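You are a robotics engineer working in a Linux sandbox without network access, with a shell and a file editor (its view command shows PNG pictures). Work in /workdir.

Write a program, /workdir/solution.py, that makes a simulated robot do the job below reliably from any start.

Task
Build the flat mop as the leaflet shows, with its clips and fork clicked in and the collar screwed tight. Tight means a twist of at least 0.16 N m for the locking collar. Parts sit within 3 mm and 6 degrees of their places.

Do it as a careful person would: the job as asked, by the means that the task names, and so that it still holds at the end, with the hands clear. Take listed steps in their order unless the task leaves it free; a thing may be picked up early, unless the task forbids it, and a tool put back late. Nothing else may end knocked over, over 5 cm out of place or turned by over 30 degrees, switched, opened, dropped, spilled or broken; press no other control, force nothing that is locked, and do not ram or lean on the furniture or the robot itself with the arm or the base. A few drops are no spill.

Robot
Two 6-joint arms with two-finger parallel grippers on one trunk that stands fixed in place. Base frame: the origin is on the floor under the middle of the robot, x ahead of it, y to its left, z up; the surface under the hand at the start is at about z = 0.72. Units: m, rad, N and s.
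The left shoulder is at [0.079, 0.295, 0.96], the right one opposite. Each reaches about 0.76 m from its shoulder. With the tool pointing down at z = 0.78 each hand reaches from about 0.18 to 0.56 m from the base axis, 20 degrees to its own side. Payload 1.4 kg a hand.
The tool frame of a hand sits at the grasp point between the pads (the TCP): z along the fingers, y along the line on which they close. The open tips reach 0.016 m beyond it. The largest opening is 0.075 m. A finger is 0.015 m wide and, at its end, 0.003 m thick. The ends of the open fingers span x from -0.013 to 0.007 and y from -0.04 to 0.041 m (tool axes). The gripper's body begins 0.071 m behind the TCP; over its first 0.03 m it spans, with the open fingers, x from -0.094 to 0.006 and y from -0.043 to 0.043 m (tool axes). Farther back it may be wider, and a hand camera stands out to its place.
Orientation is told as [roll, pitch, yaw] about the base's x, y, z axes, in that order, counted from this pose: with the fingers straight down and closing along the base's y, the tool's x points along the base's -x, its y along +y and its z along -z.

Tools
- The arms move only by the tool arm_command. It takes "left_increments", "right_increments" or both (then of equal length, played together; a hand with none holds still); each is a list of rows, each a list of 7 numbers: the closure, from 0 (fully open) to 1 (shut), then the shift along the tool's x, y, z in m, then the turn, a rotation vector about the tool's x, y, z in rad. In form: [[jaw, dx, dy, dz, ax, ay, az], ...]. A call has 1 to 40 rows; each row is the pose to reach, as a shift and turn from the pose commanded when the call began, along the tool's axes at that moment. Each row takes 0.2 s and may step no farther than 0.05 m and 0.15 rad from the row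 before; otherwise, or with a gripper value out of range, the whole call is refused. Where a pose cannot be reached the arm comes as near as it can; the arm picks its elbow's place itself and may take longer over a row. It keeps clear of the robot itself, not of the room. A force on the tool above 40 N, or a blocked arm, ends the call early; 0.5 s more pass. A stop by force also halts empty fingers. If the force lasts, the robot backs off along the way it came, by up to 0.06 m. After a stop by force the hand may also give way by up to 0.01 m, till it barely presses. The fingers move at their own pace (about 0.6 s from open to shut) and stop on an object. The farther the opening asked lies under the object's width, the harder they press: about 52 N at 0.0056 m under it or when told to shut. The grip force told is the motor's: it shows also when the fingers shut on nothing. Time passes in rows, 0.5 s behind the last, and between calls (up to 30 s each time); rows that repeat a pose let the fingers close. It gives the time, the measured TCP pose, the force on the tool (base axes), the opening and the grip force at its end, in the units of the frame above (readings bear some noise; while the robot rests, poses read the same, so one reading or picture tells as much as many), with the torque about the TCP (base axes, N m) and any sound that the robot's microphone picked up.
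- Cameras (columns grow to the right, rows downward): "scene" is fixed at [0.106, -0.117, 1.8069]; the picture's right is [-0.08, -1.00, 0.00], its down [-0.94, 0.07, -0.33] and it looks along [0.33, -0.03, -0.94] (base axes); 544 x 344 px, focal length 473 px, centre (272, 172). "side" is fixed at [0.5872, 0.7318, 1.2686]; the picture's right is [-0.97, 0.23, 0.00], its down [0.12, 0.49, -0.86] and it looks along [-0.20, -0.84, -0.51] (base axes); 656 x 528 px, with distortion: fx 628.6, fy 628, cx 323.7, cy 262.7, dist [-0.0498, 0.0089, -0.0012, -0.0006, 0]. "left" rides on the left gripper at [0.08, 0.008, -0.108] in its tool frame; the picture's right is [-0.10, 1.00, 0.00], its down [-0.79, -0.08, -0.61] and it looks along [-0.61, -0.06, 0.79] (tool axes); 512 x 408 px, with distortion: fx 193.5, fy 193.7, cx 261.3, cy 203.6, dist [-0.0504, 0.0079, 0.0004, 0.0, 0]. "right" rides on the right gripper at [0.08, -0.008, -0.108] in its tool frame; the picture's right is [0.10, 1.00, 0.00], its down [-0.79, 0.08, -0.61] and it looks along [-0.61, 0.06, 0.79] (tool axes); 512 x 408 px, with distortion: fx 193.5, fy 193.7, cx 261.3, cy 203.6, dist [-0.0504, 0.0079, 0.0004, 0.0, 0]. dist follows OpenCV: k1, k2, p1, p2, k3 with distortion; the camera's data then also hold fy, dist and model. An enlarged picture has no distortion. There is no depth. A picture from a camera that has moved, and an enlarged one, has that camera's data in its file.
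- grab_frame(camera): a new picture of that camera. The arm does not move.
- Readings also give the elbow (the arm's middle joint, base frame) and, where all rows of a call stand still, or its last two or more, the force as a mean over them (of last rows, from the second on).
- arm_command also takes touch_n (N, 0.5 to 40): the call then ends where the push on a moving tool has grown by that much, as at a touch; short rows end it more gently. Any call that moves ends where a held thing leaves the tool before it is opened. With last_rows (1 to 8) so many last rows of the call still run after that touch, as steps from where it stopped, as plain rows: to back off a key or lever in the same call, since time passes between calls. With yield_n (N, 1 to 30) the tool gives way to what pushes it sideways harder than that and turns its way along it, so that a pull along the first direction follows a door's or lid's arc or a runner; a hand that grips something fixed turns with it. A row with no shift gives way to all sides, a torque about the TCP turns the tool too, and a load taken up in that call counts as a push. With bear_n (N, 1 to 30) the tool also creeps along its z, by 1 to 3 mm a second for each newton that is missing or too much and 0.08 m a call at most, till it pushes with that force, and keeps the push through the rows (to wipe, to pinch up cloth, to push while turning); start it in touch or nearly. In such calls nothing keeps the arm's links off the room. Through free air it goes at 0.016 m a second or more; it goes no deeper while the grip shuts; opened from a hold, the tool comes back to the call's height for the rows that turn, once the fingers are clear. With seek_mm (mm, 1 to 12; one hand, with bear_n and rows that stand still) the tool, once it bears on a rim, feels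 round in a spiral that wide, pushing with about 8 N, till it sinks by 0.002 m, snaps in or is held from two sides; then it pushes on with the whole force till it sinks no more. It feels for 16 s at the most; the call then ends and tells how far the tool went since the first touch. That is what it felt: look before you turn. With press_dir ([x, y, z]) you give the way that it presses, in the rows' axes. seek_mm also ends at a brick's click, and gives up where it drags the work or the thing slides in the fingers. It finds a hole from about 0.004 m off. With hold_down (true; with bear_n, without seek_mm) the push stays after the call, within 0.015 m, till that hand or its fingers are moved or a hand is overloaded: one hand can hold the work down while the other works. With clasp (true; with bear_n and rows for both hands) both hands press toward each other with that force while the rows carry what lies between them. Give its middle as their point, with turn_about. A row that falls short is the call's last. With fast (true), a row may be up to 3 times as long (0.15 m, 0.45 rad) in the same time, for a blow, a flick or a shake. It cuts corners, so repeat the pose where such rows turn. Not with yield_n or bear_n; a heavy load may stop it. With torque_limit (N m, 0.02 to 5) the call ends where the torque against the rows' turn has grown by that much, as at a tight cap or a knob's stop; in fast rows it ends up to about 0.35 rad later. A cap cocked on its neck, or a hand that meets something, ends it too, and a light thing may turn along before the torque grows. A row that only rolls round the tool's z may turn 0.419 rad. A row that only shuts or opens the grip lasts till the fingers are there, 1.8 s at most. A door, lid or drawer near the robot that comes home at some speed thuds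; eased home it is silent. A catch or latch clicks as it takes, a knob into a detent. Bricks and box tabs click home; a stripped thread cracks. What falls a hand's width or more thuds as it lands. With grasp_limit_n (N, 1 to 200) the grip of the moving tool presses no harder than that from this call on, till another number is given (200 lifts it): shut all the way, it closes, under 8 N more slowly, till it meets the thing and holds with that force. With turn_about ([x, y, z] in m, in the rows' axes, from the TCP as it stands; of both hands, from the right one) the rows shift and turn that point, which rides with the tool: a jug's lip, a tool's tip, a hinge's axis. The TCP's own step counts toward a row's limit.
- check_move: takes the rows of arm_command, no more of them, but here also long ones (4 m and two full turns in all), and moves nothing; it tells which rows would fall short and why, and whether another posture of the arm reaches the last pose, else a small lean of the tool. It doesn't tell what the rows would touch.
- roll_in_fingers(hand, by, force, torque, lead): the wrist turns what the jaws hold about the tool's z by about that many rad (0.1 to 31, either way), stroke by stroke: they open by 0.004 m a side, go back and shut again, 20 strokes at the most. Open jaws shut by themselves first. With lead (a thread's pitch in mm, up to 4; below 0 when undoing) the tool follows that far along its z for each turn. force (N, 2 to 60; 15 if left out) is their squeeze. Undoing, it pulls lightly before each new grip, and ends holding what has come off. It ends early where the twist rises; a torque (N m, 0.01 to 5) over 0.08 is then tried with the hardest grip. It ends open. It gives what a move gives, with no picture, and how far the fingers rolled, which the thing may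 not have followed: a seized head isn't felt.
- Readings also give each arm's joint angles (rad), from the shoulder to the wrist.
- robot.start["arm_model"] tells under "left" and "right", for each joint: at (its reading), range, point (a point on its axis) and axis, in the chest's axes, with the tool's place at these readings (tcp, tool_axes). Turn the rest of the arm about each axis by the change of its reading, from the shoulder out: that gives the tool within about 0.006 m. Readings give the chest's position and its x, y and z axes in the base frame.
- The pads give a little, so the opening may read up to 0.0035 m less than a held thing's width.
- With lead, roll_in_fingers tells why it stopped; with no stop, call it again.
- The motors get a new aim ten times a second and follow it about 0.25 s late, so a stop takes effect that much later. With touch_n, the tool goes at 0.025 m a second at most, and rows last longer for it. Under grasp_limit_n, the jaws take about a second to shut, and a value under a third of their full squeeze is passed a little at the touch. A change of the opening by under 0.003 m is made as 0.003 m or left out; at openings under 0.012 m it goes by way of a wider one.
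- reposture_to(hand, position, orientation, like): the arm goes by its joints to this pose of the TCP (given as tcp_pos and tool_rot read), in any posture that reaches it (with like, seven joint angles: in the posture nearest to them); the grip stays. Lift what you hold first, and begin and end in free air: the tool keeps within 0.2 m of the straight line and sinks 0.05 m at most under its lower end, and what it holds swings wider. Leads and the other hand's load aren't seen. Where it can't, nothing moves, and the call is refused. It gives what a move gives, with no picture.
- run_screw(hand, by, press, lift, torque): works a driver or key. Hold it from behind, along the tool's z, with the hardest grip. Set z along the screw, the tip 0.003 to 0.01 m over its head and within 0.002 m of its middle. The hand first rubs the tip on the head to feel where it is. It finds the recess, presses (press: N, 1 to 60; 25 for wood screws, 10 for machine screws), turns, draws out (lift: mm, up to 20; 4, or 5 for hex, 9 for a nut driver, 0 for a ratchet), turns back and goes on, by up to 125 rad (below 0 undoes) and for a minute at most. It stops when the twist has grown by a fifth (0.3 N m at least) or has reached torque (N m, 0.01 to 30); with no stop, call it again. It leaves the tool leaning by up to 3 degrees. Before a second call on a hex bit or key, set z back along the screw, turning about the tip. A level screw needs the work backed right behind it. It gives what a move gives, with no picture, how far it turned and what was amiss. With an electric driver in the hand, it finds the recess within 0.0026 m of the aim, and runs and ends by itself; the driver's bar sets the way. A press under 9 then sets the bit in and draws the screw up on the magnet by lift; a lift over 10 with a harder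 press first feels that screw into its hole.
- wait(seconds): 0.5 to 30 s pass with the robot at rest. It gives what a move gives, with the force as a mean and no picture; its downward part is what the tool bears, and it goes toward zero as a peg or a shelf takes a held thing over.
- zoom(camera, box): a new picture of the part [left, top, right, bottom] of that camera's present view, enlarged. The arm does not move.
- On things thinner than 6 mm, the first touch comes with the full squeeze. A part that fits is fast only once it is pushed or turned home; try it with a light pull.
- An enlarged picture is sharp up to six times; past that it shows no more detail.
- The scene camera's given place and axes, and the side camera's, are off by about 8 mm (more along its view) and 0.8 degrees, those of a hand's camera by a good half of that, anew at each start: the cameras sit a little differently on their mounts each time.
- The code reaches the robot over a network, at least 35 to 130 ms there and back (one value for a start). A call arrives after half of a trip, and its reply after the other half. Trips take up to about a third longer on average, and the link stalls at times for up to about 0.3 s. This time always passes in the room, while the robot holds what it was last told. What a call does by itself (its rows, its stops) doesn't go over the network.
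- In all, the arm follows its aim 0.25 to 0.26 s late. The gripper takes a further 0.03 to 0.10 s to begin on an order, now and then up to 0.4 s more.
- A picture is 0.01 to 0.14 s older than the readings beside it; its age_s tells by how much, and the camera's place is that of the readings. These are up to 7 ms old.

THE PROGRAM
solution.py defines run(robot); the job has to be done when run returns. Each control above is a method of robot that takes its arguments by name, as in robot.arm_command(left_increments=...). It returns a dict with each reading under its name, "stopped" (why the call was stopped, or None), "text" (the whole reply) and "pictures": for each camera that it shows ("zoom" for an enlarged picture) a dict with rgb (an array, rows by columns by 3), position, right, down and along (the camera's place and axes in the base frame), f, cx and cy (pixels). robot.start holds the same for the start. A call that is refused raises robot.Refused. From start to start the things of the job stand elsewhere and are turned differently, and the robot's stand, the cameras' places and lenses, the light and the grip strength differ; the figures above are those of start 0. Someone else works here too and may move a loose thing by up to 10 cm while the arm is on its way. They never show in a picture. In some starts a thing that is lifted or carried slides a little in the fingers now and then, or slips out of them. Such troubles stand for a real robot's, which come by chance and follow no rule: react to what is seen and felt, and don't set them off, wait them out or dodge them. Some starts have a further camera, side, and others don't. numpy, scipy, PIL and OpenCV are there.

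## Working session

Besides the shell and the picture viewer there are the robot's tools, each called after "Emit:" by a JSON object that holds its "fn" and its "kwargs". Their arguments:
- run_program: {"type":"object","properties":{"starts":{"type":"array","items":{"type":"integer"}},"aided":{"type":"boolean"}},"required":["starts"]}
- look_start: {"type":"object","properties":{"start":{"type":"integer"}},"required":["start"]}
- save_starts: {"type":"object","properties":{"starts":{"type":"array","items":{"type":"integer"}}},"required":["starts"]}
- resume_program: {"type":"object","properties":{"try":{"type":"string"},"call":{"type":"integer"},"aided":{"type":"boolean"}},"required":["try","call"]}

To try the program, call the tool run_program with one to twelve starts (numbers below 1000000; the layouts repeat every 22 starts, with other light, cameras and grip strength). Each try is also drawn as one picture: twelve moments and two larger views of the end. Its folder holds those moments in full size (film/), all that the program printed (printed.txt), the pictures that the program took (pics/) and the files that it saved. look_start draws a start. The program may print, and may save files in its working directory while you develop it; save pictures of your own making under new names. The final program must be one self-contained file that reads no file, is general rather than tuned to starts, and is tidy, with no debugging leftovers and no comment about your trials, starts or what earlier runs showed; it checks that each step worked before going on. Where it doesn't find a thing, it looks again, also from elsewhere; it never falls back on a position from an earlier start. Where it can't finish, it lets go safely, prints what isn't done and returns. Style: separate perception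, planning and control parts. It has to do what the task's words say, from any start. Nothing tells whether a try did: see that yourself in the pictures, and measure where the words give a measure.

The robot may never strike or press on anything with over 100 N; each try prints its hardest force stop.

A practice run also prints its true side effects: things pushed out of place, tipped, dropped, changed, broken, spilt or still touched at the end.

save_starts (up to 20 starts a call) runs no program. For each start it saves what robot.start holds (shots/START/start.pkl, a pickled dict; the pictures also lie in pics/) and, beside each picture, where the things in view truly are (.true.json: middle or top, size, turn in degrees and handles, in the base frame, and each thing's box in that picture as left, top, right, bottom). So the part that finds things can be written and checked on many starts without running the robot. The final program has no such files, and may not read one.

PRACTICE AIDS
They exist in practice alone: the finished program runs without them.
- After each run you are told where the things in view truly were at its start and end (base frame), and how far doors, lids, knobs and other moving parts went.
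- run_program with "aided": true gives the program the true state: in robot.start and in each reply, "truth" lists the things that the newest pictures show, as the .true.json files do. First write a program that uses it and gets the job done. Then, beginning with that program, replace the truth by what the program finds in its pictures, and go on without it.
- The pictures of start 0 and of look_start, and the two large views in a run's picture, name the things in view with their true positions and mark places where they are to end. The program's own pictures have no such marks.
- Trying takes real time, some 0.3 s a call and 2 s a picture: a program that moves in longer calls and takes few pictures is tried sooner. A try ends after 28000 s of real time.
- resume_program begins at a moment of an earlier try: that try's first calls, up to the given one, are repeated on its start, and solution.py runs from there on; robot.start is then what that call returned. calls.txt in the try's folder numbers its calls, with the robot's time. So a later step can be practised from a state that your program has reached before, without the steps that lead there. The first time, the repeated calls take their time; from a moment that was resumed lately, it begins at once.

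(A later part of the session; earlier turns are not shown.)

```bash
cd /workdir; cat src/f_planning.py src/g_transfer.py
```

```text
# =============================================================================
# Planning: room to move
# =============================================================================

BODY_MARGIN = 3 * MM
LINK_BALLS = ([(1, Z * z, 0.05) for z in np.linspace(0, UPPER_ARM, 6)]
              + [(2, rot(-Y * FOREARM_BEND)[:, 2] * z + X * -0.02, 0.05) for z in np.linspace(0, FOREARM, 8)]
              + [(3, mm(0, 0, 20), 0.045), (3, mm(-60, 0, 74), 0.045), (3, mm(-60, 0, 30), 0.04)])
HAND_BALLS = [(6, mm(*point), radius * MM) for *point, radius in (
    (-44, 0, -165, 45), (-44, 0, -115, 50), (-70, 0, -70, 62), (-15, 0, -70, 62), (-20, 0, -20, 55),
    (20, 0, -122, 25), (55, 0, -122, 25), (91, 0, -121, 30))]
FURNITURE = [box((-0.15, -0.44, 0), (0.165, 0.44, 0.875)), box((-0.07, -0.05, 0), (0.03, 0.05, 2)),
             box((-1, -2, 0), (2, 2, TABLE_Z))]
JOINT_ROOM, SPARE_REACH, ACROSS = 0.05, 0.006, np.cos(58 * DEG)


def balls(frames, layout):
    """The centres (..., n, 3) and radii of balls that ride on an arm's links."""
    link, offset, radius = (np.array(column) for column in zip(*layout))
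    frames = frames[..., link, :, :]
    return (frames[..., :3, :3] @ offset[..., None])[..., 0] + frames[..., :3, 3], radius


class Space:
    """The room that one arm has among solids and beside the other arm."""

    def __init__(self, hand, calibration, solids, other_joints):
        self.hand, self.calibration, self.solids = hand, calibration, FURNITURE + list(solids)
        self.other = balls(links(other_hand(hand), other_joints), LINK_BALLS + HAND_BALLS)

    def strain(self, poses):
        """For tool poses (..., 4, 4): 0 with room in all joints, more near a limit, infinite out of reach."""
        q, spare = self.calibration.posture(self.hand, poses)
        room = np.delete(np.minimum(q - JOINT_LOW, JOINT_HIGH - q), 2, axis=-1).min(axis=-1)
        strain = ramp(room, 0.3, JOINT_ROOM) ** 2 + ramp(spare, 0.05, SPARE_REACH) ** 2 + 10 * ramp(spare, 0.026, SPARE_REACH) ** 2
        return np.where((room > JOINT_ROOM) & (spare > SPARE_REACH), strain, np.inf)

    def clearance(self, q, width, load=None, enough=0.03):
        """For joint angles (m, 6): how far arm, hand and load (points in the tool frame) stay from everything."""
        frames = links(self.hand, np.atleast_2d(q))
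        local = hand_cloud(width) if load is None else np.vstack([hand_cloud(width), load])
        centres, radii = balls(frames, LINK_BALLS[2:])
        points = np.concatenate([centres, local @ frames[:, 6, :3, :3].transpose(0, 2, 1) + frames[:, 6, None, :3, 3]], 1)
        radii = np.r_[radii, np.full(len(BODY_CLOUD), BODY_MARGIN), np.zeros(len(local) - len(BODY_CLOUD))]
        low, high = (points - radii[:, None]).min(axis=1) - enough, (points + radii[:, None]).max(axis=1) + enough
        least = np.full(len(points), enough)
        for solid in self.solids:
            near = ((solid.low < high) & (solid.high > low)).all(axis=1)
            if near.any():
                least[near] = np.minimum(least[near], (solid.distance(points[near]) - radii).min(axis=1))
        outer = np.r_[:len(LINK_BALLS) - 2, len(LINK_BALLS) - 2:len(radii):7]
        apart = cdist(points[:, outer].reshape(-1, 3), self.other[0]).reshape(len(points), len(outer), -1)
        return np.minimum(least, (apart - radii[outer, None] - self.other[1]).min(axis=(1, 2)) - 0.015)

    def clearance_at(self, poses, width, load=None):
        """The clearance at tool poses (..., 4, 4)."""
        q = inverse(self.hand, poses)[0]
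        return self.clearance(q.reshape(-1, 6), width, load).reshape(q.shape[:-1])

    def admits(self, tool, width):
        """Whether the hand can be at a pose, if only just."""
        return self.calibration.posture(self.hand, tool)[1] > 0 and self.clearance_at(tool, width) > -3 * MM

    def route(self, start, goal, width, load, margin):
        """Joint angles to pass through from start to goal, or None: the shortest free way in a lazy roadmap."""
        ends = np.array([start, goal])
        tools = forward(self.hand, ends)
        allowed = np.minimum(self.clearance(ends, width, load), margin) - 2 * MM
        nodes = [start, goal]
        for T in tools:
            inward = unit((ARM_BASE[self.hand] - T[:3, 3]) * (1, 1, 0))
            for step in (0.04 * Z, 0.09 * Z, 0.16 * Z + 0.04 * inward, 0.1 * Z + 0.1 * inward, -0.07 * T[:3, 2],
                         -0.14 * T[:3, 2]):
                q, spare = inverse(self.hand, shift(step) @ T)
                nodes += [q] if spare > 0 else []
        chance = np.random.default_rng(0)
        nodes += list(start + (goal - start) * chance.random((60, 1))
                      + chance.normal((0, -0.35, 0, 0, 0, 0), (0.35, 0.3, 0.3, 0.3, 0.2, 0.3), (60, 6)))
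        nodes = np.clip(nodes, JOINT_LOW + 0.05, JOINT_HIGH - 0.05)
        nodes[:, 2] = np.maximum(nodes[:, 2], FOREARM_BEND + 0.35)
        nodes[:2] = ends

        def free(q):
            places = forward(self.hand, q)[:, None, :3, 3]
            needed = (allowed + 0.15 * np.linalg.norm(places - tools[:, :3, 3], axis=-1)).min(axis=1)
            return self.clearance(q, width, load) > np.minimum(needed, margin)

        nodes = nodes[np.r_[True, True, free(nodes[2:])]]
        length = joint_distance(nodes[:, None], nodes)
        cost, checked = length + 0.05, set()
        for _ in range(300):
            before = dijkstra(cost, indices=0, return_predecessors=True)[1]
            if before[1] < 0:
                break
            path = [1]
            while path[0] != 0:
                path.insert(0, before[path[0]])
            for a, b in zip(path, path[1:]):
                if (a, b) not in checked:
                    checked.add((a, b))
                    if not free(np.linspace(nodes[a], nodes[b], int(length[a, b] / 0.015) + 3)[1:-1]).all():
                        cost[a, b] = cost[b, a] = np.inf
                        break
            else:
                return nodes[path]
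        return None


def joint_distance(a, b):
    """About how far the hand's parts travel between two postures."""
    return np.linalg.norm((a - b) * (0.5, 0.5, 0.45, 0.25, 0.18, 0.12), axis=-1)


def other_hand(hand):
    return HANDS[hand == "left"]


def parked(hand, inward=-0.35):
    """Joint angles with the arm folded back, its camera looking down, and turned that far toward the middle."""
    return np.array([-inward if hand == "left" else inward, -0.75, 2.2, 1.05, 0, 0])


def viewpoints(space, target, distances, width, across=0 * Z, count=400):
    """Free joint angles at which the hand's camera sees a target past the fingers and the trunk, the nearest first.

    The line of sight may be asked to run across a direction.
    """
    chance, sight, found = np.random.default_rng(1), unit((-0.35, 0, 0.94)), []
    for distance in distances:
        yaws = heading(target - ARM_BASE[space.hand]) + chance.uniform(-1.4, 1.4, count)
        R = spins(Z, yaws) @ spins(-Y, chance.uniform(-0.5, 0.9, count)) @ TOOL_DOWN
        poses = transforms(R, target - R @ (CAMERA + distance * sight))
        poses = poses[(space.strain(poses) < 0.7) & (np.abs(R @ sight @ across) < ACROSS)][:40]
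        poses = poses[[not hidden(FURNITURE[:1], apply(T, CAMERA), target + ring(0.05, 0, 6), 0).any() for T in poses]]
        if len(poses):
            found += list(inverse(space.hand, poses[space.clearance_at(poses, width) >= 0.03])[0])
        if len(found) >= 25:
            break
    return found


def beside(space, tool, load, point):
    """A pose near the tool's from which its camera sees the most around a point past the load and the fingers."""
    poses = np.array([shift(offset) @ tool for offset in np.vstack([ring(r, 0.006, 12) for r in (0.035, 0.05)])])
    solids = finger_solids(load.width) + [load.kind.hull.moved(load.pose)]
    spots = np.vstack([point + ring(0.012, z, 8) for z in (0, -0.022)])
    unseen = np.array([hidden(solids, CAMERA, apply(inv(T), spots), 2 * MM).mean() for T in poses])
    cost = 3 * unseen + 0.3 * space.strain(poses) + 10 * np.linalg.norm((poses - tool)[:, :3, 3], axis=1)
    return poses[np.where(space.clearance_at(poses, load.width, load.cloud) > 5 * MM, cost, np.inf).argmin()]
# =============================================================================
# Planning: how a part gets to its seat
# =============================================================================

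HOVER, STAND_OFF = mm(4, 60)
REGRASP_COST = 2.5
BLIND_SIGHTS = {CLIP: (70 * DEG, 78 * DEG), PIN: (58 * DEG, 72 * DEG)}
HAND_OUTLINE = hand_cloud(0.03)[ConvexHull(hand_cloud(0.03)).vertices]


@dataclass(eq=False)
class Station:
    """A pose in which a part lies or may be put, the shift that frees it from there, and what a visit costs extra."""
    pose: np.ndarray
    out: np.ndarray
    seat: np.ndarray = None
    final: bool = False
    cost: float = 0.0


@dataclass
class Visit:
    """A hand at a station, with the part's pose there and the grasp on it."""
    hand: str
    station: Station
    pose: np.ndarray
    grasp: Grasp

    @property
    def tool(self):
        return self.pose @ self.grasp.tool


def seat_stations(world, step):
    return [Station(world.plate @ seat, -(step.depth + HOVER) * (world.plate @ seat)[:3, :3] @ step.way, seat, True)
            for seat in world.free_seats(step)]


def free_spots(world, radius, most, without=None):
    """Bare places on the table with that much room around them, spread out, the roomiest first."""
    room = cv2.distanceTransform(world.bare.astype(np.uint8), cv2.DIST_L2, 3)[::5, ::5].ravel() * CELL
    places = GRID[::5, ::5].reshape(-1, 2)
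    keep = (room > radius) & (np.abs(places[:, 0] - 0.45) < 0.19) & (np.abs(places[:, 1]) < 0.5)
    places = np.c_[places[keep], np.full(keep.sum(), TABLE_Z + 0.01)]
    apart = np.min([solid.distance(places) for solid in world.obstacles(without)], axis=0)
    spots = []
    for k in np.argsort(-np.minimum(apart, 0.07) + 0.1 * np.abs(places[:, 0] - 0.42) + 0.03 * np.abs(places[:, 1])):
        if apart[k] > radius + 0.012 and all(np.linalg.norm(places[k] - spot) > 0.07 for spot in spots):
            spots.append(places[k])
    return spots[:most]


def relay_stations(world, kind, without=None, overturned=False):
    """Where a part can be put down to be taken anew; one that lies overturned may have to be laid on its side."""
    spots = free_spots(world, 0.012 + min(kind.radius / 2, 0.025), 14, without)
    places = list(itertools.product(spots, kind.rests[:2 if kind is FORK else 1]))
    if overturned:
        places += itertools.product(spots[:5], kind.rests[2:])
    poses = [shift((*spot[:2], 0)) @ turn(Z * yaw) @ rest for spot, rest in places
             for yaw in np.arange(0, max(kind.period if rest[2, 2] > 0.99 else 6.28, 0.1), 30 * DEG)]
    if kind is TUBE:
        solids = world.obstacles(without) + FURNITURE[:1]
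        poses = [T for T in poses if all(solid.distance(apply(T, kind.cloud)).min() > 0.02 for solid in solids)]
    if kind is COLLAR:
        poses.append(world.stand.pose @ shift(STAND_HEIGHT * Z))
    return [Station(T, 0.02 * Z, cost=5.0 * (kind is TUBE)) for T in poses]


class Transfer:
    """Finds the cheapest chain of grasps over stations to a seat. Collisions are checked only where it matters."""

    def __init__(self, kind, stations, spaces, grasps):
        self.stations, self.spaces, self.grasps = stations, spaces, grasps
        self.parts = np.array([station.pose for station in stations])[:, None] @ kind.twins
        self.holds = np.array([grasp.tool for grasp in grasps])
        self.final = np.array([station.final for station in stations])
        self.outs = np.array([station.out for station in stations])
        self.cost = np.full((len(spaces), *self.parts.shape[:2], len(grasps)), np.inf)
        self.checked = np.zeros(self.cost.shape, bool)
        heights = (np.einsum("vi,gij->vgj", part[:, 2], self.holds) for part in self.parts)
        index = np.nonzero([(z[..., 2] < 0.2) & ((z[..., :3] @ HAND_OUTLINE.T).min(-1) + z[..., 3] > TABLE_Z) for z in heights])
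        tools = self.parts[index[:2]] @ self.holds[index[2]]
        tilt, sight = np.arccos(np.clip(-tools[:, 2, 2], -1, 1)), np.arccos(-tools[:, 2, :3] @ unit(PADS - CAMERA))
        awkward = (tilt**2 + 0.6 * ramp(sight, 50 * DEG, 90 * DEG)) * (1 + self.final[index[0]])
        if kind in BLIND_SIGHTS:
            awkward += 4 * self.final[index[0]] * ramp(sight, *BLIND_SIGHTS[kind])
        awkward += np.array([grasp.cost for grasp in grasps])[index[2]] / 2
        awkward += np.array([station.cost for station in stations])[index[0]]
        for cost, space in zip(self.cost, spaces):
            cost[index] = awkward + space.strain(self.ways(tools, self.outs[index[0]])).max(axis=1) * 0.6

    @staticmethod
    def ways(tools, outs):
        """For tool poses at stations (n, 4, 4): these, and the ends of the ways with the part and without it."""
        poses = np.repeat(tools[:, None], 3, axis=1)
        poses[:, 1, :3, 3] += outs
        poses[:, 2, :3, 3] -= STAND_OFF * tools[:, :3, 2]
        return poses

    def check(self, h, s, g, rank):
        """Adds the collisions to the costs of a hand's most promising visits at a station, among grasps like g."""
        width, space = self.grasps[g].width, self.spaces[h]
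        unlike = np.array([grasp.width != width for grasp in self.grasps])
        rank = np.where(self.checked[h, s] | unlike, np.inf, self.cost[h, s] + rank)
        rank[:, g] -= 0.3
        order = np.argsort(rank, axis=None)[:8]
        v, g = np.unravel_index(order[np.isfinite(rank.ravel()[order])], rank.shape)
        there, shut, opened = self.ways(self.parts[s, v] @ self.holds[g], self.outs[s]).swapaxes(0, 1)
        clear = np.minimum(space.clearance_at(np.linspace(there, shut, 3), width),
                           space.clearance_at(np.linspace(there, opened, 3), width + FINGER_GAP)).min(axis=0)
        self.cost[h, s, v, g] += np.where(clear > 0.5 * MM, ramp(clear, 5 * MM, 0), np.inf)
        self.checked[h, s, v, g] = True

    def first_visit(self, starts=1, held=None):
        """The visit that picks the part up at one of the first stations or, given (hand, grasp) as indices, puts it down."""
        for _ in range(400):
            visits = self.cost.min(axis=2)
            value = np.where(self.final, 0, np.inf)
            for _ in range(4):
                carried = (visits + value[:, None]).min(axis=1)
                value = np.where(self.final, 0, REGRASP_COST + (visits + carried[:, None]).min(axis=(0, 2)))
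            carried = (visits + value[:, None]).min(axis=1)
            chain, s, grip = [], value[:starts].argmin(), held
            self.total = carried[held] if held else value[s] - REGRASP_COST
            if not np.isfinite(self.total):
                break
            while not chain or not self.final[s]:
                if grip is None:
                    grip = np.unravel_index((visits[:, s] + carried).argmin(), carried.shape)
                    chain.append((grip[0], s, grip[1], carried[grip[0]]))
                (h, g), before = grip, s
                s = (visits[h, :, g] + value).argmin()
                chain.append((h, s, g, visits[h, before] if len(chain) else np.where(np.arange(len(self.grasps)) == g, 0, np.inf)))
                grip = None
            open_ones = [(h, s, g, rank) for h, s, g, rank in chain if not self.checked[h, s, self.cost[h, s, :, g].argmin(), g]]
            if not open_ones:
                self.chain = [Visit(self.spaces[h].hand, self.stations[s], self.parts[s, self.cost[h, s, :, g].argmin()],
                                    self.grasps[g]) for h, s, g, _ in chain]
                return self.chain[0]
            for entry in open_ones:
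                self.check(*entry)
        raise Trouble("no way to the seat was found")


def spaces_for(world, without=None):
    return [Space(hand, world.calibration, world.obstacles(without), parked(other_hand(hand))) for hand in HANDS]


def goals(world, step, kind, T, without=None):
    """The stations for a part that has the pose T. Without a step, any place where it stands as usual will do."""
    relays = relay_stations(world, kind, without, overturned=T[2, 2] < -0.3)
    if step:
        return seat_stations(world, step) + relays
    return [replace(station, final=abs(station.pose[2, 2] - kind.rests[0][2, 2]) < 0.1) for station in relays]


def plan_pick(world, step, thing):
    """The visit that takes a loose part on its way to a step's seat, or aside.

    Where there is no other way, the fingers come crooked to a part with flat sides, which turns as they close.
    """
    kind, starts = thing.kind, [Station(thing.pose, thing.out)]
    if kind in (FORK, PIN) and thing.hull.low[2] < TABLE_Z + 4 * MM:
        pivot = apply(thing.pose @ kind.grasps[0].tool, PADS)
        starts += [Station(turn(Z * a * DEG, pivot) @ thing.pose, thing.out, cost=2 + abs(a) / 10)
                   for a in (-33, -22, -11, 11, 22, 33)]
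    stations = starts + goals(world, step, kind, thing.pose, thing if step else None)
    return Transfer(kind, stations, spaces_for(world, thing), kind.grasps).first_visit(len(starts))


def plan_place(world, step, load):
    """The visit that puts a held part into a step's seat, or down on the way there, or aside.

    If there is no such way, the part is set down leaning, as little as will do.
    """
    for goal, lean in [(step, 0)] + [(None, a * DEG) for a in (0, 8, -8, 16, -16, 30, -30, 50, -50)]:
        grasps = [Grasp(inv(turn(Y * lean, PADS) @ load.pose), load.width)] + load.kind.grasps
        with suppress(Trouble):
            transfer = Transfer(load.kind, goals(world, goal, load.kind, load.lay), spaces_for(world), grasps)
            visit = transfer.first_visit(held=(HANDS.index(load.hand), 0))
            T = visit.tool @ load.pose
            rise = np.subtract(*(apply(A, load.kind.hull.corners)[:, 2].min() for A in (visit.pose, T)))
            return Visit(load.hand, visit.station, shift(rise * Z) @ T, load.grasp)
    raise Trouble(f"there is no place for the {load.kind.name}")


def plan_clearing(world, step, thing):
    """The loose neighbour that keeps the hands from a part."""
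    others = [other for other in world.loose if other is not thing and other.kind is not TUBE]
    for other in sorted(others, key=lambda other: np.linalg.norm(other.middle - thing.middle))[:3]:
        cleared = copy(world)
        cleared.loose = [kept for kept in world.loose if kept is not other]
        with suppress(Trouble):
            plan_pick(cleared, step, thing)
            return other
    raise Trouble(f"no hand can take the {thing.kind.name}")


def plan_press(world, step, seat):
    """The visit in which fingertips push a part into its seat with the least give in the arm."""
    part, choices = world.plate @ seat, []
    way = part[:3, :3] @ step.way
    for space in spaces_for(world):
        for T in part @ step.kind.twins:
            tools = T @ np.array([press.tool for press in step.presses])
            for press, tool, strain in zip(step.presses, tools, space.strain(tools) + space.strain(shift(-0.03 * way) @ tools)):
                if strain < np.inf:
                    lead = give(space.hand, inverse(space.hand, tool)[0], apply(tool, FINGER_REACH * Z), -20 * Z)
                    choices.append((10 * np.abs(lead).max() + 0.3 * strain, space, Visit(space.hand, None, T, press)))
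    for _, space, visit in sorted(choices, key=lambda choice: choice[0]):
        poses = np.array([shift(-back * way) @ visit.tool for back in mm(7, 30)])
        if space.clearance_at(poses, visit.grasp.width).min() > 4 * MM:
            return visit
    raise Trouble(f"no hand can push on the {step.kind.name}")


def plan_orbit(world, collar):
    """The hand and its poses, in the collar's frame, for the longest clockwise stroke round the tube."""
    yaws, best = np.arange(360, 0, -6) * DEG, (0, None, None)
    for space in spaces_for(world):
        for tilt in np.r_[-80:-40:5, 45:81:5] * DEG:
            R = spins(Z, yaws) @ rot(-Y * tilt) @ TOOL_DOWN
            local = transforms(R, COLLAR_GRIP * Z - R @ PADS)
            strain = space.strain(collar @ local)
            free = strain < 0.8
            if free.sum() > best[0]:
                poses = collar @ local[free]
                clear = np.minimum(space.clearance_at(poses, COLLAR_WIDTH + FINGER_GAP),
                                   space.clearance_at(poses @ shift(-0.04 * Z), COLLAR_WIDTH + FINGER_GAP))
                free[free] = clear > 6 * MM
                smooth = np.abs(np.diff(inverse(space.hand, collar @ local)[0], axis=0, append=0)).max(axis=1) < 0.3
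                smooth[-1] = True
                for start in np.flatnonzero(free):
                    count = np.argmin(np.r_[np.roll(free & np.roll(smooth, 1), -start)[:25], False])
                    if count > best[0]:
                        best = count, space.hand, np.roll(local, -start, axis=0)[:count]
    if best[0] < 4:
        raise Trouble("no hand can turn the collar")
    return best[1:]
```

```bash
cd /workdir; cat src/h_control.py src/i_worker.py
```

```text
# =============================================================================
# Control: the arms
# =============================================================================

ROW_SHIFT, ROW_TURN, MOST_ROWS, MOST_CALLS = 0.04, 0.11, 40, 20


def eased(count):
    """Shares of a way for that many rows, the first and last ones shorter."""
    steps = np.minimum(np.minimum(np.arange(count), np.arange(count)[::-1]) + 1.0, 2)
    return np.cumsum(steps) / steps.sum()


def joint_rows(hand, start, goal, pace=1.0):
    shares = np.linspace(0, 1, 41)
    T = forward(hand, start + np.outer(shares, goal - start))
    turns = Rotation.from_matrix(T[1:, :3, :3] @ T[:-1, :3, :3].transpose(0, 2, 1)).magnitude()
    effort = np.maximum(np.linalg.norm(np.diff(T[:, :3, 3], axis=0), axis=1) / ROW_SHIFT, turns / ROW_TURN) / pace
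    effort = np.r_[0, np.cumsum(effort + 1e-9)]
    shares = np.interp(eased(int(effort[-1]) + 2) * effort[-1], effort, shares)
    return list(forward(hand, start + np.outer(shares, goal - start)))


class Arm:
    """One soft arm. It is told true poses, which its calibration turns into those of its readings.

    Its aim is the pose last commanded. Its lead is how far the joints' aims had to be ahead of them, against
    weight and friction, at the last stop in free air.
    """

    def __init__(self, link, hand, calibration):
        self.link, self.hand, self.calibration = link, hand, calibration
        self.closure, self.aim, self.lead = 1 - self.width / WIDEST, self.reading, np.zeros(6)

    def read(self, name):
        return np.array(self.link.readings[f"{self.hand}_{name}"], float)

    @property
    def reading(self):
        return pose(Rotation.from_euler("xyz", self.read("tool_rot")).as_matrix() @ TOOL_DOWN, self.read("tcp_pos"))

    @property
    def tool(self):
        return self.calibration.tool(self.hand, self.reading)

    @property
    def joints(self):
        return inverse(self.hand, self.tool)[0]

    @property
    def width(self):
        return float(self.read("gripper_width"))

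    @property
    def push(self):
        """The force that the tool exerts."""
        return -self.read("wrist_force")

    def posture(self, tool=None):
        """The joint readings, now or when the tool has this pose."""
        return (inverse(self.hand, self.reading) if tool is None else self.calibration.posture(self.hand, tool))[0]

    def play(self, aims, may_stop=False):
        """Runs through the aims in as many calls as they need; tells whether nothing stopped the arm."""
        for _ in range(MOST_CALLS):
            steps = inv(self.aim) @ np.array(aims[:MOST_ROWS])
            turns = Rotation.from_matrix(steps[:, :3, :3]).as_rotvec()
            count = np.argmax(np.r_[np.linalg.norm(turns, axis=1), np.inf] > 2)
            rows = np.c_[np.full(len(steps), np.clip(self.closure, 0, 1)), steps[:, :3, 3], turns][:count]
            reply = self.link.call("arm_command", **{f"{self.hand}_increments": rows.tolist()})
            self.aim, aims = aims[count - 1], aims[count:]
            if reply["stopped"] or "out of reach" in reply["text"]:
                self.aim = self.reading
                aims = aims and joint_rows(self.hand, self.posture(), inverse(self.hand, aims[0])[0]) + aims[1:]
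            if reply["stopped"] and not may_stop:
                raise Trouble(f"the {self.hand} arm {reply['stopped']}")
            if reply["stopped"] or not aims:
                return not reply["stopped"]
        raise Trouble(f"the {self.hand} arm does not get there")

    def follow(self, postures, pace=1.0, may_stop=False):
        postures = [inverse(self.hand, self.aim)[0], *postures]
        aims = [T for a, b in zip(postures, postures[1:]) for T in joint_rows(self.hand, a, b, pace)]
        return self.play(aims + aims[-1:] * 2, may_stop)

    def travel(self, route):
        self.follow([np.clip(self.posture(T), JOINT_LOW + 0.02, JOINT_HIGH - 0.02) for T in forward(self.hand, route[1:])])

    def slide(self, tool, step=0.012):
        """Goes straight to a pose, keeping the lead that the joints' aims have now."""
        start, q = self.tool, self.posture()
        lead, way = inverse(self.hand, self.aim)[0] - q, gap(start, tool)
        count = int(max(np.linalg.norm(way[:3]) / step, np.linalg.norm(way[3:]) / (0.6 * ROW_TURN),
                        np.abs(self.posture(tool) - q).max() / (8 * step))) + 1
        aims = [forward(self.hand, self.posture(nudge(start, way * (k + 1) / count)) + lead) for k in range(count)]
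        self.play(aims + aims[-1:] * 2)

    def exert(self, force, point, tool=None):
        """Leans on what the hand touches, here or at a pose, with about this force at a point; tells whether it could."""
        q = self.posture(tool)
        return self.follow([q + self.lead + give(self.hand, q, point, force)], 0.3, may_stop=True)

    def relax(self):
        self.follow([self.posture() + self.lead], 0.4)

    def open_to(self, width):
        self.closure = 1 - min(width, WIDEST) / WIDEST
        self.play([self.aim])

    @contextmanager
    def way_back(self, width=None):
        """If the work within fails, the hand goes back to where it is now, first opening to the width if one is given."""
        start = self.tool
        try:
            yield
        except Trouble:
            self.relax()
            if width:
                self.open_to(width)
            self.slide(start, 0.006)
            raise


class Approach:
    """Stops of an arm near one pose, each with a run-up in which every joint moves as it will along the way.

    So play and friction act alike at each stop, and what the aim must lead by is learnt from the earlier ones.
    """

    def __init__(self, arm, tool, way):
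        back = arm.posture(shift(-0.012 * unit(way)) @ tool) - arm.posture(tool)
        self.arm, self.way, self.leads = arm, unit(way), []
        self.run_up = np.where(back < -0.002, -1, 1) * np.clip(np.abs(back), 0.018, 0.07)

    def settle(self, tool, tolerance=np.inf, point=PADS):
        """Comes to the pose, again and again till a point of the tool is that near its line."""
        arm, goal = self.arm, self.arm.posture(tool)
        for attempt in range(6):
            aim = goal + (np.mean(self.leads[-4:], axis=0) if self.leads else 0)
            arm.follow([aim + self.run_up, aim + self.run_up, aim], 0.5)
            self.leads.append(aim - arm.posture())
            miss = apply(arm.tool, point) - apply(tool, point)
            note("   settle", miss * 1000)
            if np.hypot(np.linalg.norm(np.cross(miss, self.way)), miss @ self.way / 4) < tolerance * (1 + attempt / 4):
                break
            if attempt > 1 and np.linalg.norm(miss) > 6 * MM:
                raise Trouble(f"something holds up the {arm.hand} hand")
        arm.lead = np.mean(self.leads[-2:], axis=0)
        note("   lead", arm.lead * 1000, "run", np.sign(self.run_up), "q", goal, (arm.aim - arm.reading)[:3, 3] * 1000)


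class Link:
    """The connection to the robot, with its newest readings and whether the last catch heard took or gave way."""

    def __init__(self, robot):
        self.robot, self.readings, self.latched = robot, robot.start, False

    def call(self, name, **arguments):
        try:
            reply = getattr(self.robot, name)(**arguments)
        except self.robot.Refused as refusal:
            raise Trouble(f"{name} was refused: {refusal}") from refusal
        for sound in re.findall("snap|click|pop", " ".join(re.findall("heard: (.*)", reply["text"]))):
            self.latched = sound != "pop"
        if "left_tcp_pos" in reply:
            self.readings = reply
        return reply
# =============================================================================
# Control: looking around, taking and putting down
# =============================================================================

class Worker:
    """Moves the arms among the things on the table and keeps the world up to date."""

    def __init__(self, robot):
        self.link, calibration = Link(robot), Calibration()
        self.arms = {hand: Arm(self.link, hand, calibration) for hand in HANDS}
        self.cameras, self.world = Cameras(self.link, self.arms), World(calibration)
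        self.load = None
        self.unknown, self.mistaken = [], []
        self.looked_from = {hand: [parked(hand)] for hand in HANDS}

    def space(self, hand):
        return Space(hand, self.world.calibration, self.world.obstacles() + self.unknown, self.arms[other_hand(hand)].joints)

    def cargo(self, hand):
        return self.load.cloud if self.load and self.load.hand == hand else None

    def travel(self, hand, joints):
        arm, space = self.arms[hand], self.space(hand)
        for margin in mm(22, 13, 7):
            route = space.route(arm.joints, joints, arm.width, self.cargo(hand), margin)
            if route is not None:
                return arm.travel(route)
        raise Trouble(f"the {hand} arm finds no free way")

    def park(self, *hands):
        for hand in hands:
            if joint_distance(self.arms[hand].joints, parked(hand)) > 0.03:
                self.travel(hand, parked(hand))

    @contextmanager
    def overlooking(self, hand):
        """Turns a parked hand's camera to the middle of the table for a while."""
        self.travel(hand, parked(hand, 0.3))
        yield
        self.park(hand)

    def go(self, hand, tool):
        self.park(other_hand(hand))
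        self.travel(hand, inverse(hand, tool)[0])

    def free_hands(self, point):
        """The hands that hold nothing, the one nearer to a point first."""
        return sorted((hand for hand in HANDS if self.cargo(hand) is None), key=lambda hand: np.linalg.norm(point - ARM_BASE[hand]))

    def look_at(self, target, distances, hands=None, across=0 * Z):
        """Brings a hand's camera to a target, from a posture unlike the last ones; gives the hand."""
        for direction, hand in itertools.product((across, 0 * Z), hands or self.free_hands(target)):
            self.park(other_hand(hand))
            choices = viewpoints(self.space(hand), target, distances, self.arms[hand].width, direction)
            if choices:
                earlier = self.looked_from[hand]
                earlier.append(max(choices, key=lambda q: min(np.linalg.norm(q - other) for other in earlier[-4:])))
                self.travel(hand, earlier[-1])
                return hand
        raise Trouble("no hand gets a view of the place")

    @contextmanager
    def keeping_high(self):
        """Keeps the arms above the parts, while it is not known where they lie."""
        self.unknown = [box((0.15, -1, 0), (1, 1, TABLE_Z + 0.085))]
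        if self.world.stand:
            self.unknown.append(drum(((0.04, 0), (0.04, 0.23)), self.world.stand.pose, 12))
        try:
            yield
        finally:
            self.unknown = []

    def spot_plate(self):
        """Finds the plate with the scene camera, or else with a hand's; gives that camera's name and the pose seen."""
        for name in ("scene", *self.free_hands(self.world.plate[:3, 3])):
            with self.overlooking(name) if name in HANDS else nullcontext(), suppress(Trouble):
                seen = find_plate(self.cameras, self.world, name)
                self.world.calibration.loosen_plate(0.02, seen)
                return name, seen
        raise Trouble("the plate is not in sight")

    def wake(self):
        """Parks the arms over whatever lies below them, and fits the cameras and the arms to the scene."""
        world, cameras = self.world, self.cameras
        for hand, arm in self.arms.items():
            self.unknown = [box((0.3, -1, 0), (1, 1, min(arm.tool[2, 3] - 0.03, 0.99)))]
            world.wall = min(-0.62, arm.tool[1, 3] - 0.1)
            if arm.width < WIDEST - 2 * MM:
                arm.open_to(WIDEST)
            self.park(hand)
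        (finder, seen), mounted = self.spot_plate(), {}
        for hand in HANDS:
            with self.overlooking(hand), suppress(Trouble):
                cameras.balance(hand)
                mounted[hand] = cameras.fit_mount(hand)
                sight_plate(cameras, world, hand, 0.05)
        cameras.align(finder, seen, world.plate)
        views = cameras.tiles("scene") + [cameras.look("right")]
        world.leaflet = find_leaflet([cameras.look("scene"), views[-1]], world.plate)
        world.stand = next(iter(search(STAND, views, world.built_things(), 1, doubt=6)), None)
        world.wall = right_edge(bare_table(views))
        with self.keeping_high():
            for hand, count in itertools.product(HANDS[::-1], range(4)):
                with suppress(Trouble):
                    self.look_at(world.plate[:3, 3], (0.25, 0.3, 0.36, 0.43, 0.5), [hand])
                    mounted[hand] = mounted[hand] or cameras.fit_mount(hand)
                    sight_plate(cameras, world, hand, 0.03 if count < 2 else 0.012)
            self.park(*HANDS)

    def outlooks(self):
        """Sets of views of the table: from the scene camera first, then from the hands at more and more places."""
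        cameras = self.cameras
        views = cameras.tiles("scene")
        self.world.bare = bare_table(views + [cameras.look("right")])
        yield views
        for hand in HANDS[::-1]:
            with self.overlooking(hand):
                views = cameras.tiles(hand)
            yield views
        for y, x in itertools.product((-0.42, -0.12, 0.18), (0.35, 0.6)):
            with suppress(Trouble):
                with self.keeping_high():
                    hand = self.look_at(np.array([x, y, TABLE_Z]), (0.3, 0.36, 0.43, 0.5))
                yield [cameras.look(hand, table_patch((x - 0.16, x + 0.16), (y - 0.18, y + 0.18)))]

    def relocate_plate(self):
        """Finds the plate anew, wherever it may have got to."""
        finder, seen = self.spot_plate()
        for hand in self.free_hands(seen[:3, 3]):
            with self.overlooking(hand), suppress(Trouble):
                sight_plate(self.cameras, self.world, hand, 0.03)
                break
        self.cameras.align(finder, seen, self.world.plate)

    def survey(self, kinds, rests=1):
        """Finds the plate, the stand and the loose parts of these kinds, in the first so many of their rests."""
        world = self.world
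        self.park(*HANDS)
        world.loose = []
        self.relocate_plate()
        found = {kind: [] for kind in (STAND, TUBE, CLIP, COLLAR, PIN, FORK, SOCKET) if kind in kinds or kind is STAND}
        for views in self.outlooks():
            known = world.built_things() + [world.leaflet] * bool(world.leaflet)
            for kind in found:
                count = max(kinds.count(kind), 1)
                if kind is TUBE and found[STAND]:
                    found[TUBE] = find_tube(views, found[STAND][0], known, rests != 1)
                elif sum(thing.score > GOOD for thing in found[kind]) < count:
                    found[kind] = search(kind, views, known, count, rests, found=found[kind], mistaken=self.mistaken)
                known += [thing for thing in found[kind][:count] if thing.score > FAINT]
            world.stand = next((thing for thing in known if thing.kind is STAND), world.stand)
            world.loose = [thing for thing in known if thing.kind in kinds and thing in found[thing.kind]]
            if found[STAND] and sum(thing.score > GOOD for thing in world.loose) == len(kinds):
                break
        world.wall = min([world.wall] + [thing.hull.low[1] - 0.04 for thing in world.fixtures() + world.loose
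                                         if thing.score > GOOD and thing.kind is not LEAFLET])

    def examine(self, thing, across=0 * Z):
        """Measures a loose thing's pose from nearby; gives the view."""
        hand = self.look_at(thing.middle, (0.17, 0.21, 0.26, 0.32, 0.4), across=across)
        return self.measure(thing, hand, 0.025)

    def orient(self, socket):
        """Finds which way an upright socket's cross hole runs, which shows only from the side."""
        evidence, blockers = 0.0, self.world.blockers(socket)
        for _ in range(5):
            view = self.examine(socket, across=Z)
            evidence += hole_shown(socket.pose, view, blockers) - hole_shown(socket.pose @ QUARTER_TURN, view, blockers)
            note("HOLE", evidence, np.abs(unit(apply(inv(socket.pose), view.eye))))
            if abs(evidence) > 1.2:
                break
        if evidence < 0:
            socket.pose = socket.pose @ QUARTER_TURN

    def measure(self, thing, hand, radius):
        try:
            seen, view = sight_thing(self.cameras, self.world, hand, thing, radius)
        except Trouble:
            self.mistaken.append(thing)
            raise
        thing.pose = thing.kind.twin_near(seen, thing.pose)
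        return view

    def pick(self, visit, thing):
        """Takes a part as a visit says, after a close look at it; tells whether it lay as the visit supposed."""
        arm, planned = self.arms[visit.hand], thing.pose
        self.park(other_hand(arm.hand))
        arm.open_to(visit.grasp.width + FINGER_GAP)
        hover = visit.tool @ shift(-STAND_OFF * Z)
        self.go(arm.hand, hover)
        approach = Approach(arm, hover, hover[:3, 2])
        approach.settle(hover)
        self.measure(thing, arm.hand, 0.02)
        tool = thing.pose @ inv(planned) @ visit.tool
        change = gap(visit.tool, tool)
        if np.linalg.norm(change[:3]) > 10 * MM or np.linalg.norm(change[3:]) > 6 * DEG:
            return False
        approach.settle(tool @ shift(-STAND_OFF * Z), 1 * MM)
        with arm.way_back(visit.grasp.width + FINGER_GAP):
            for back, allowed in mm((30, 9), (10, 7), (0, 5.5)):
                arm.slide(tool @ shift(-back * Z), 0.006)
                note("pick miss", gap(tool @ shift(-back * Z), arm.tool)[:3] * 1000)
                if np.linalg.norm(gap(arm.tool, tool @ shift(-back * Z))[:3]) > allowed:
                    raise Trouble(f"the fingers met something on the way to the {thing.kind.name}")
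            off = gap(shift(PADS), inv(arm.tool) @ tool @ shift(PADS)) * (1, 0, 1, 0, 1, 0)
            arm.open_to(0)
            if abs(arm.width + 1.5 * MM - visit.grasp.width) > 5 * MM:
                raise Trouble(f"the fingers missed the {thing.kind.name}")
        self.world.loose.remove(thing)
        in_hand = nudge(shift(PADS), off) @ shift(-PADS) @ inv(visit.grasp.tool)
        self.load = Load(arm.hand, thing.kind, visit.grasp.width, thing.pose, in_hand, in_hand)
        arm.slide(shift(visit.station.out) @ arm.tool, 0.008)
        self.check_load()
        return True

    def holds(self):
        return self.load is not None and abs(self.arms[self.load.hand].width + 1.5 * MM - self.load.width) < 8 * MM

    def check_load(self, also=()):
        """Measures how the part sits in the fingers; gives the view, which also holds the further points."""
        load, arm = self.load, self.arms[self.load.hand]
        if not self.holds():
            raise Trouble(f"the {load.kind.name} has slipped out of the fingers")
        corners = apply(arm.tool @ load.pose, load.kind.hull.corners)
        view = self.cameras.look(load.hand, np.vstack([around(point, 0.012) for point in (*corners, *also)]))
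        self.load = sight_load(view, arm.tool, load, self.world.blockers())
        return view

    def let_go(self):
        """Opens the fingers and draws them back."""
        load, self.load = self.load, None
        arm = self.arms[load.hand]
        arm.open_to(load.width + FINGER_GAP * 0.8)
        arm.slide(arm.tool @ shift(-STAND_OFF * Z), 0.008)

    def put_down(self, visit):
        """Sets the held part down at a station on the way, and looks where it has come to lie."""
        arm = self.arms[visit.hand]
        self.go(arm.hand, shift(visit.station.out) @ visit.tool)
        with suppress(Trouble):
            self.check_load()
        tool = visit.pose @ inv(self.load.pose)
        Approach(arm, tool, -Z).settle(shift(0.01 * Z) @ tool, 2 * MM)
        arm.slide(shift(-3 * MM * Z) @ tool, 0.002)
        note("down", gap(tool, arm.tool)[:3] * 1000, arm.push)
        arm.relax()
        thing = Thing(self.load.kind, self.load.kind.twin_near(visit.station.pose, visit.pose))
        self.let_go()
        self.world.loose.append(thing)
        self.measure(thing, arm.hand, 0.01)
```

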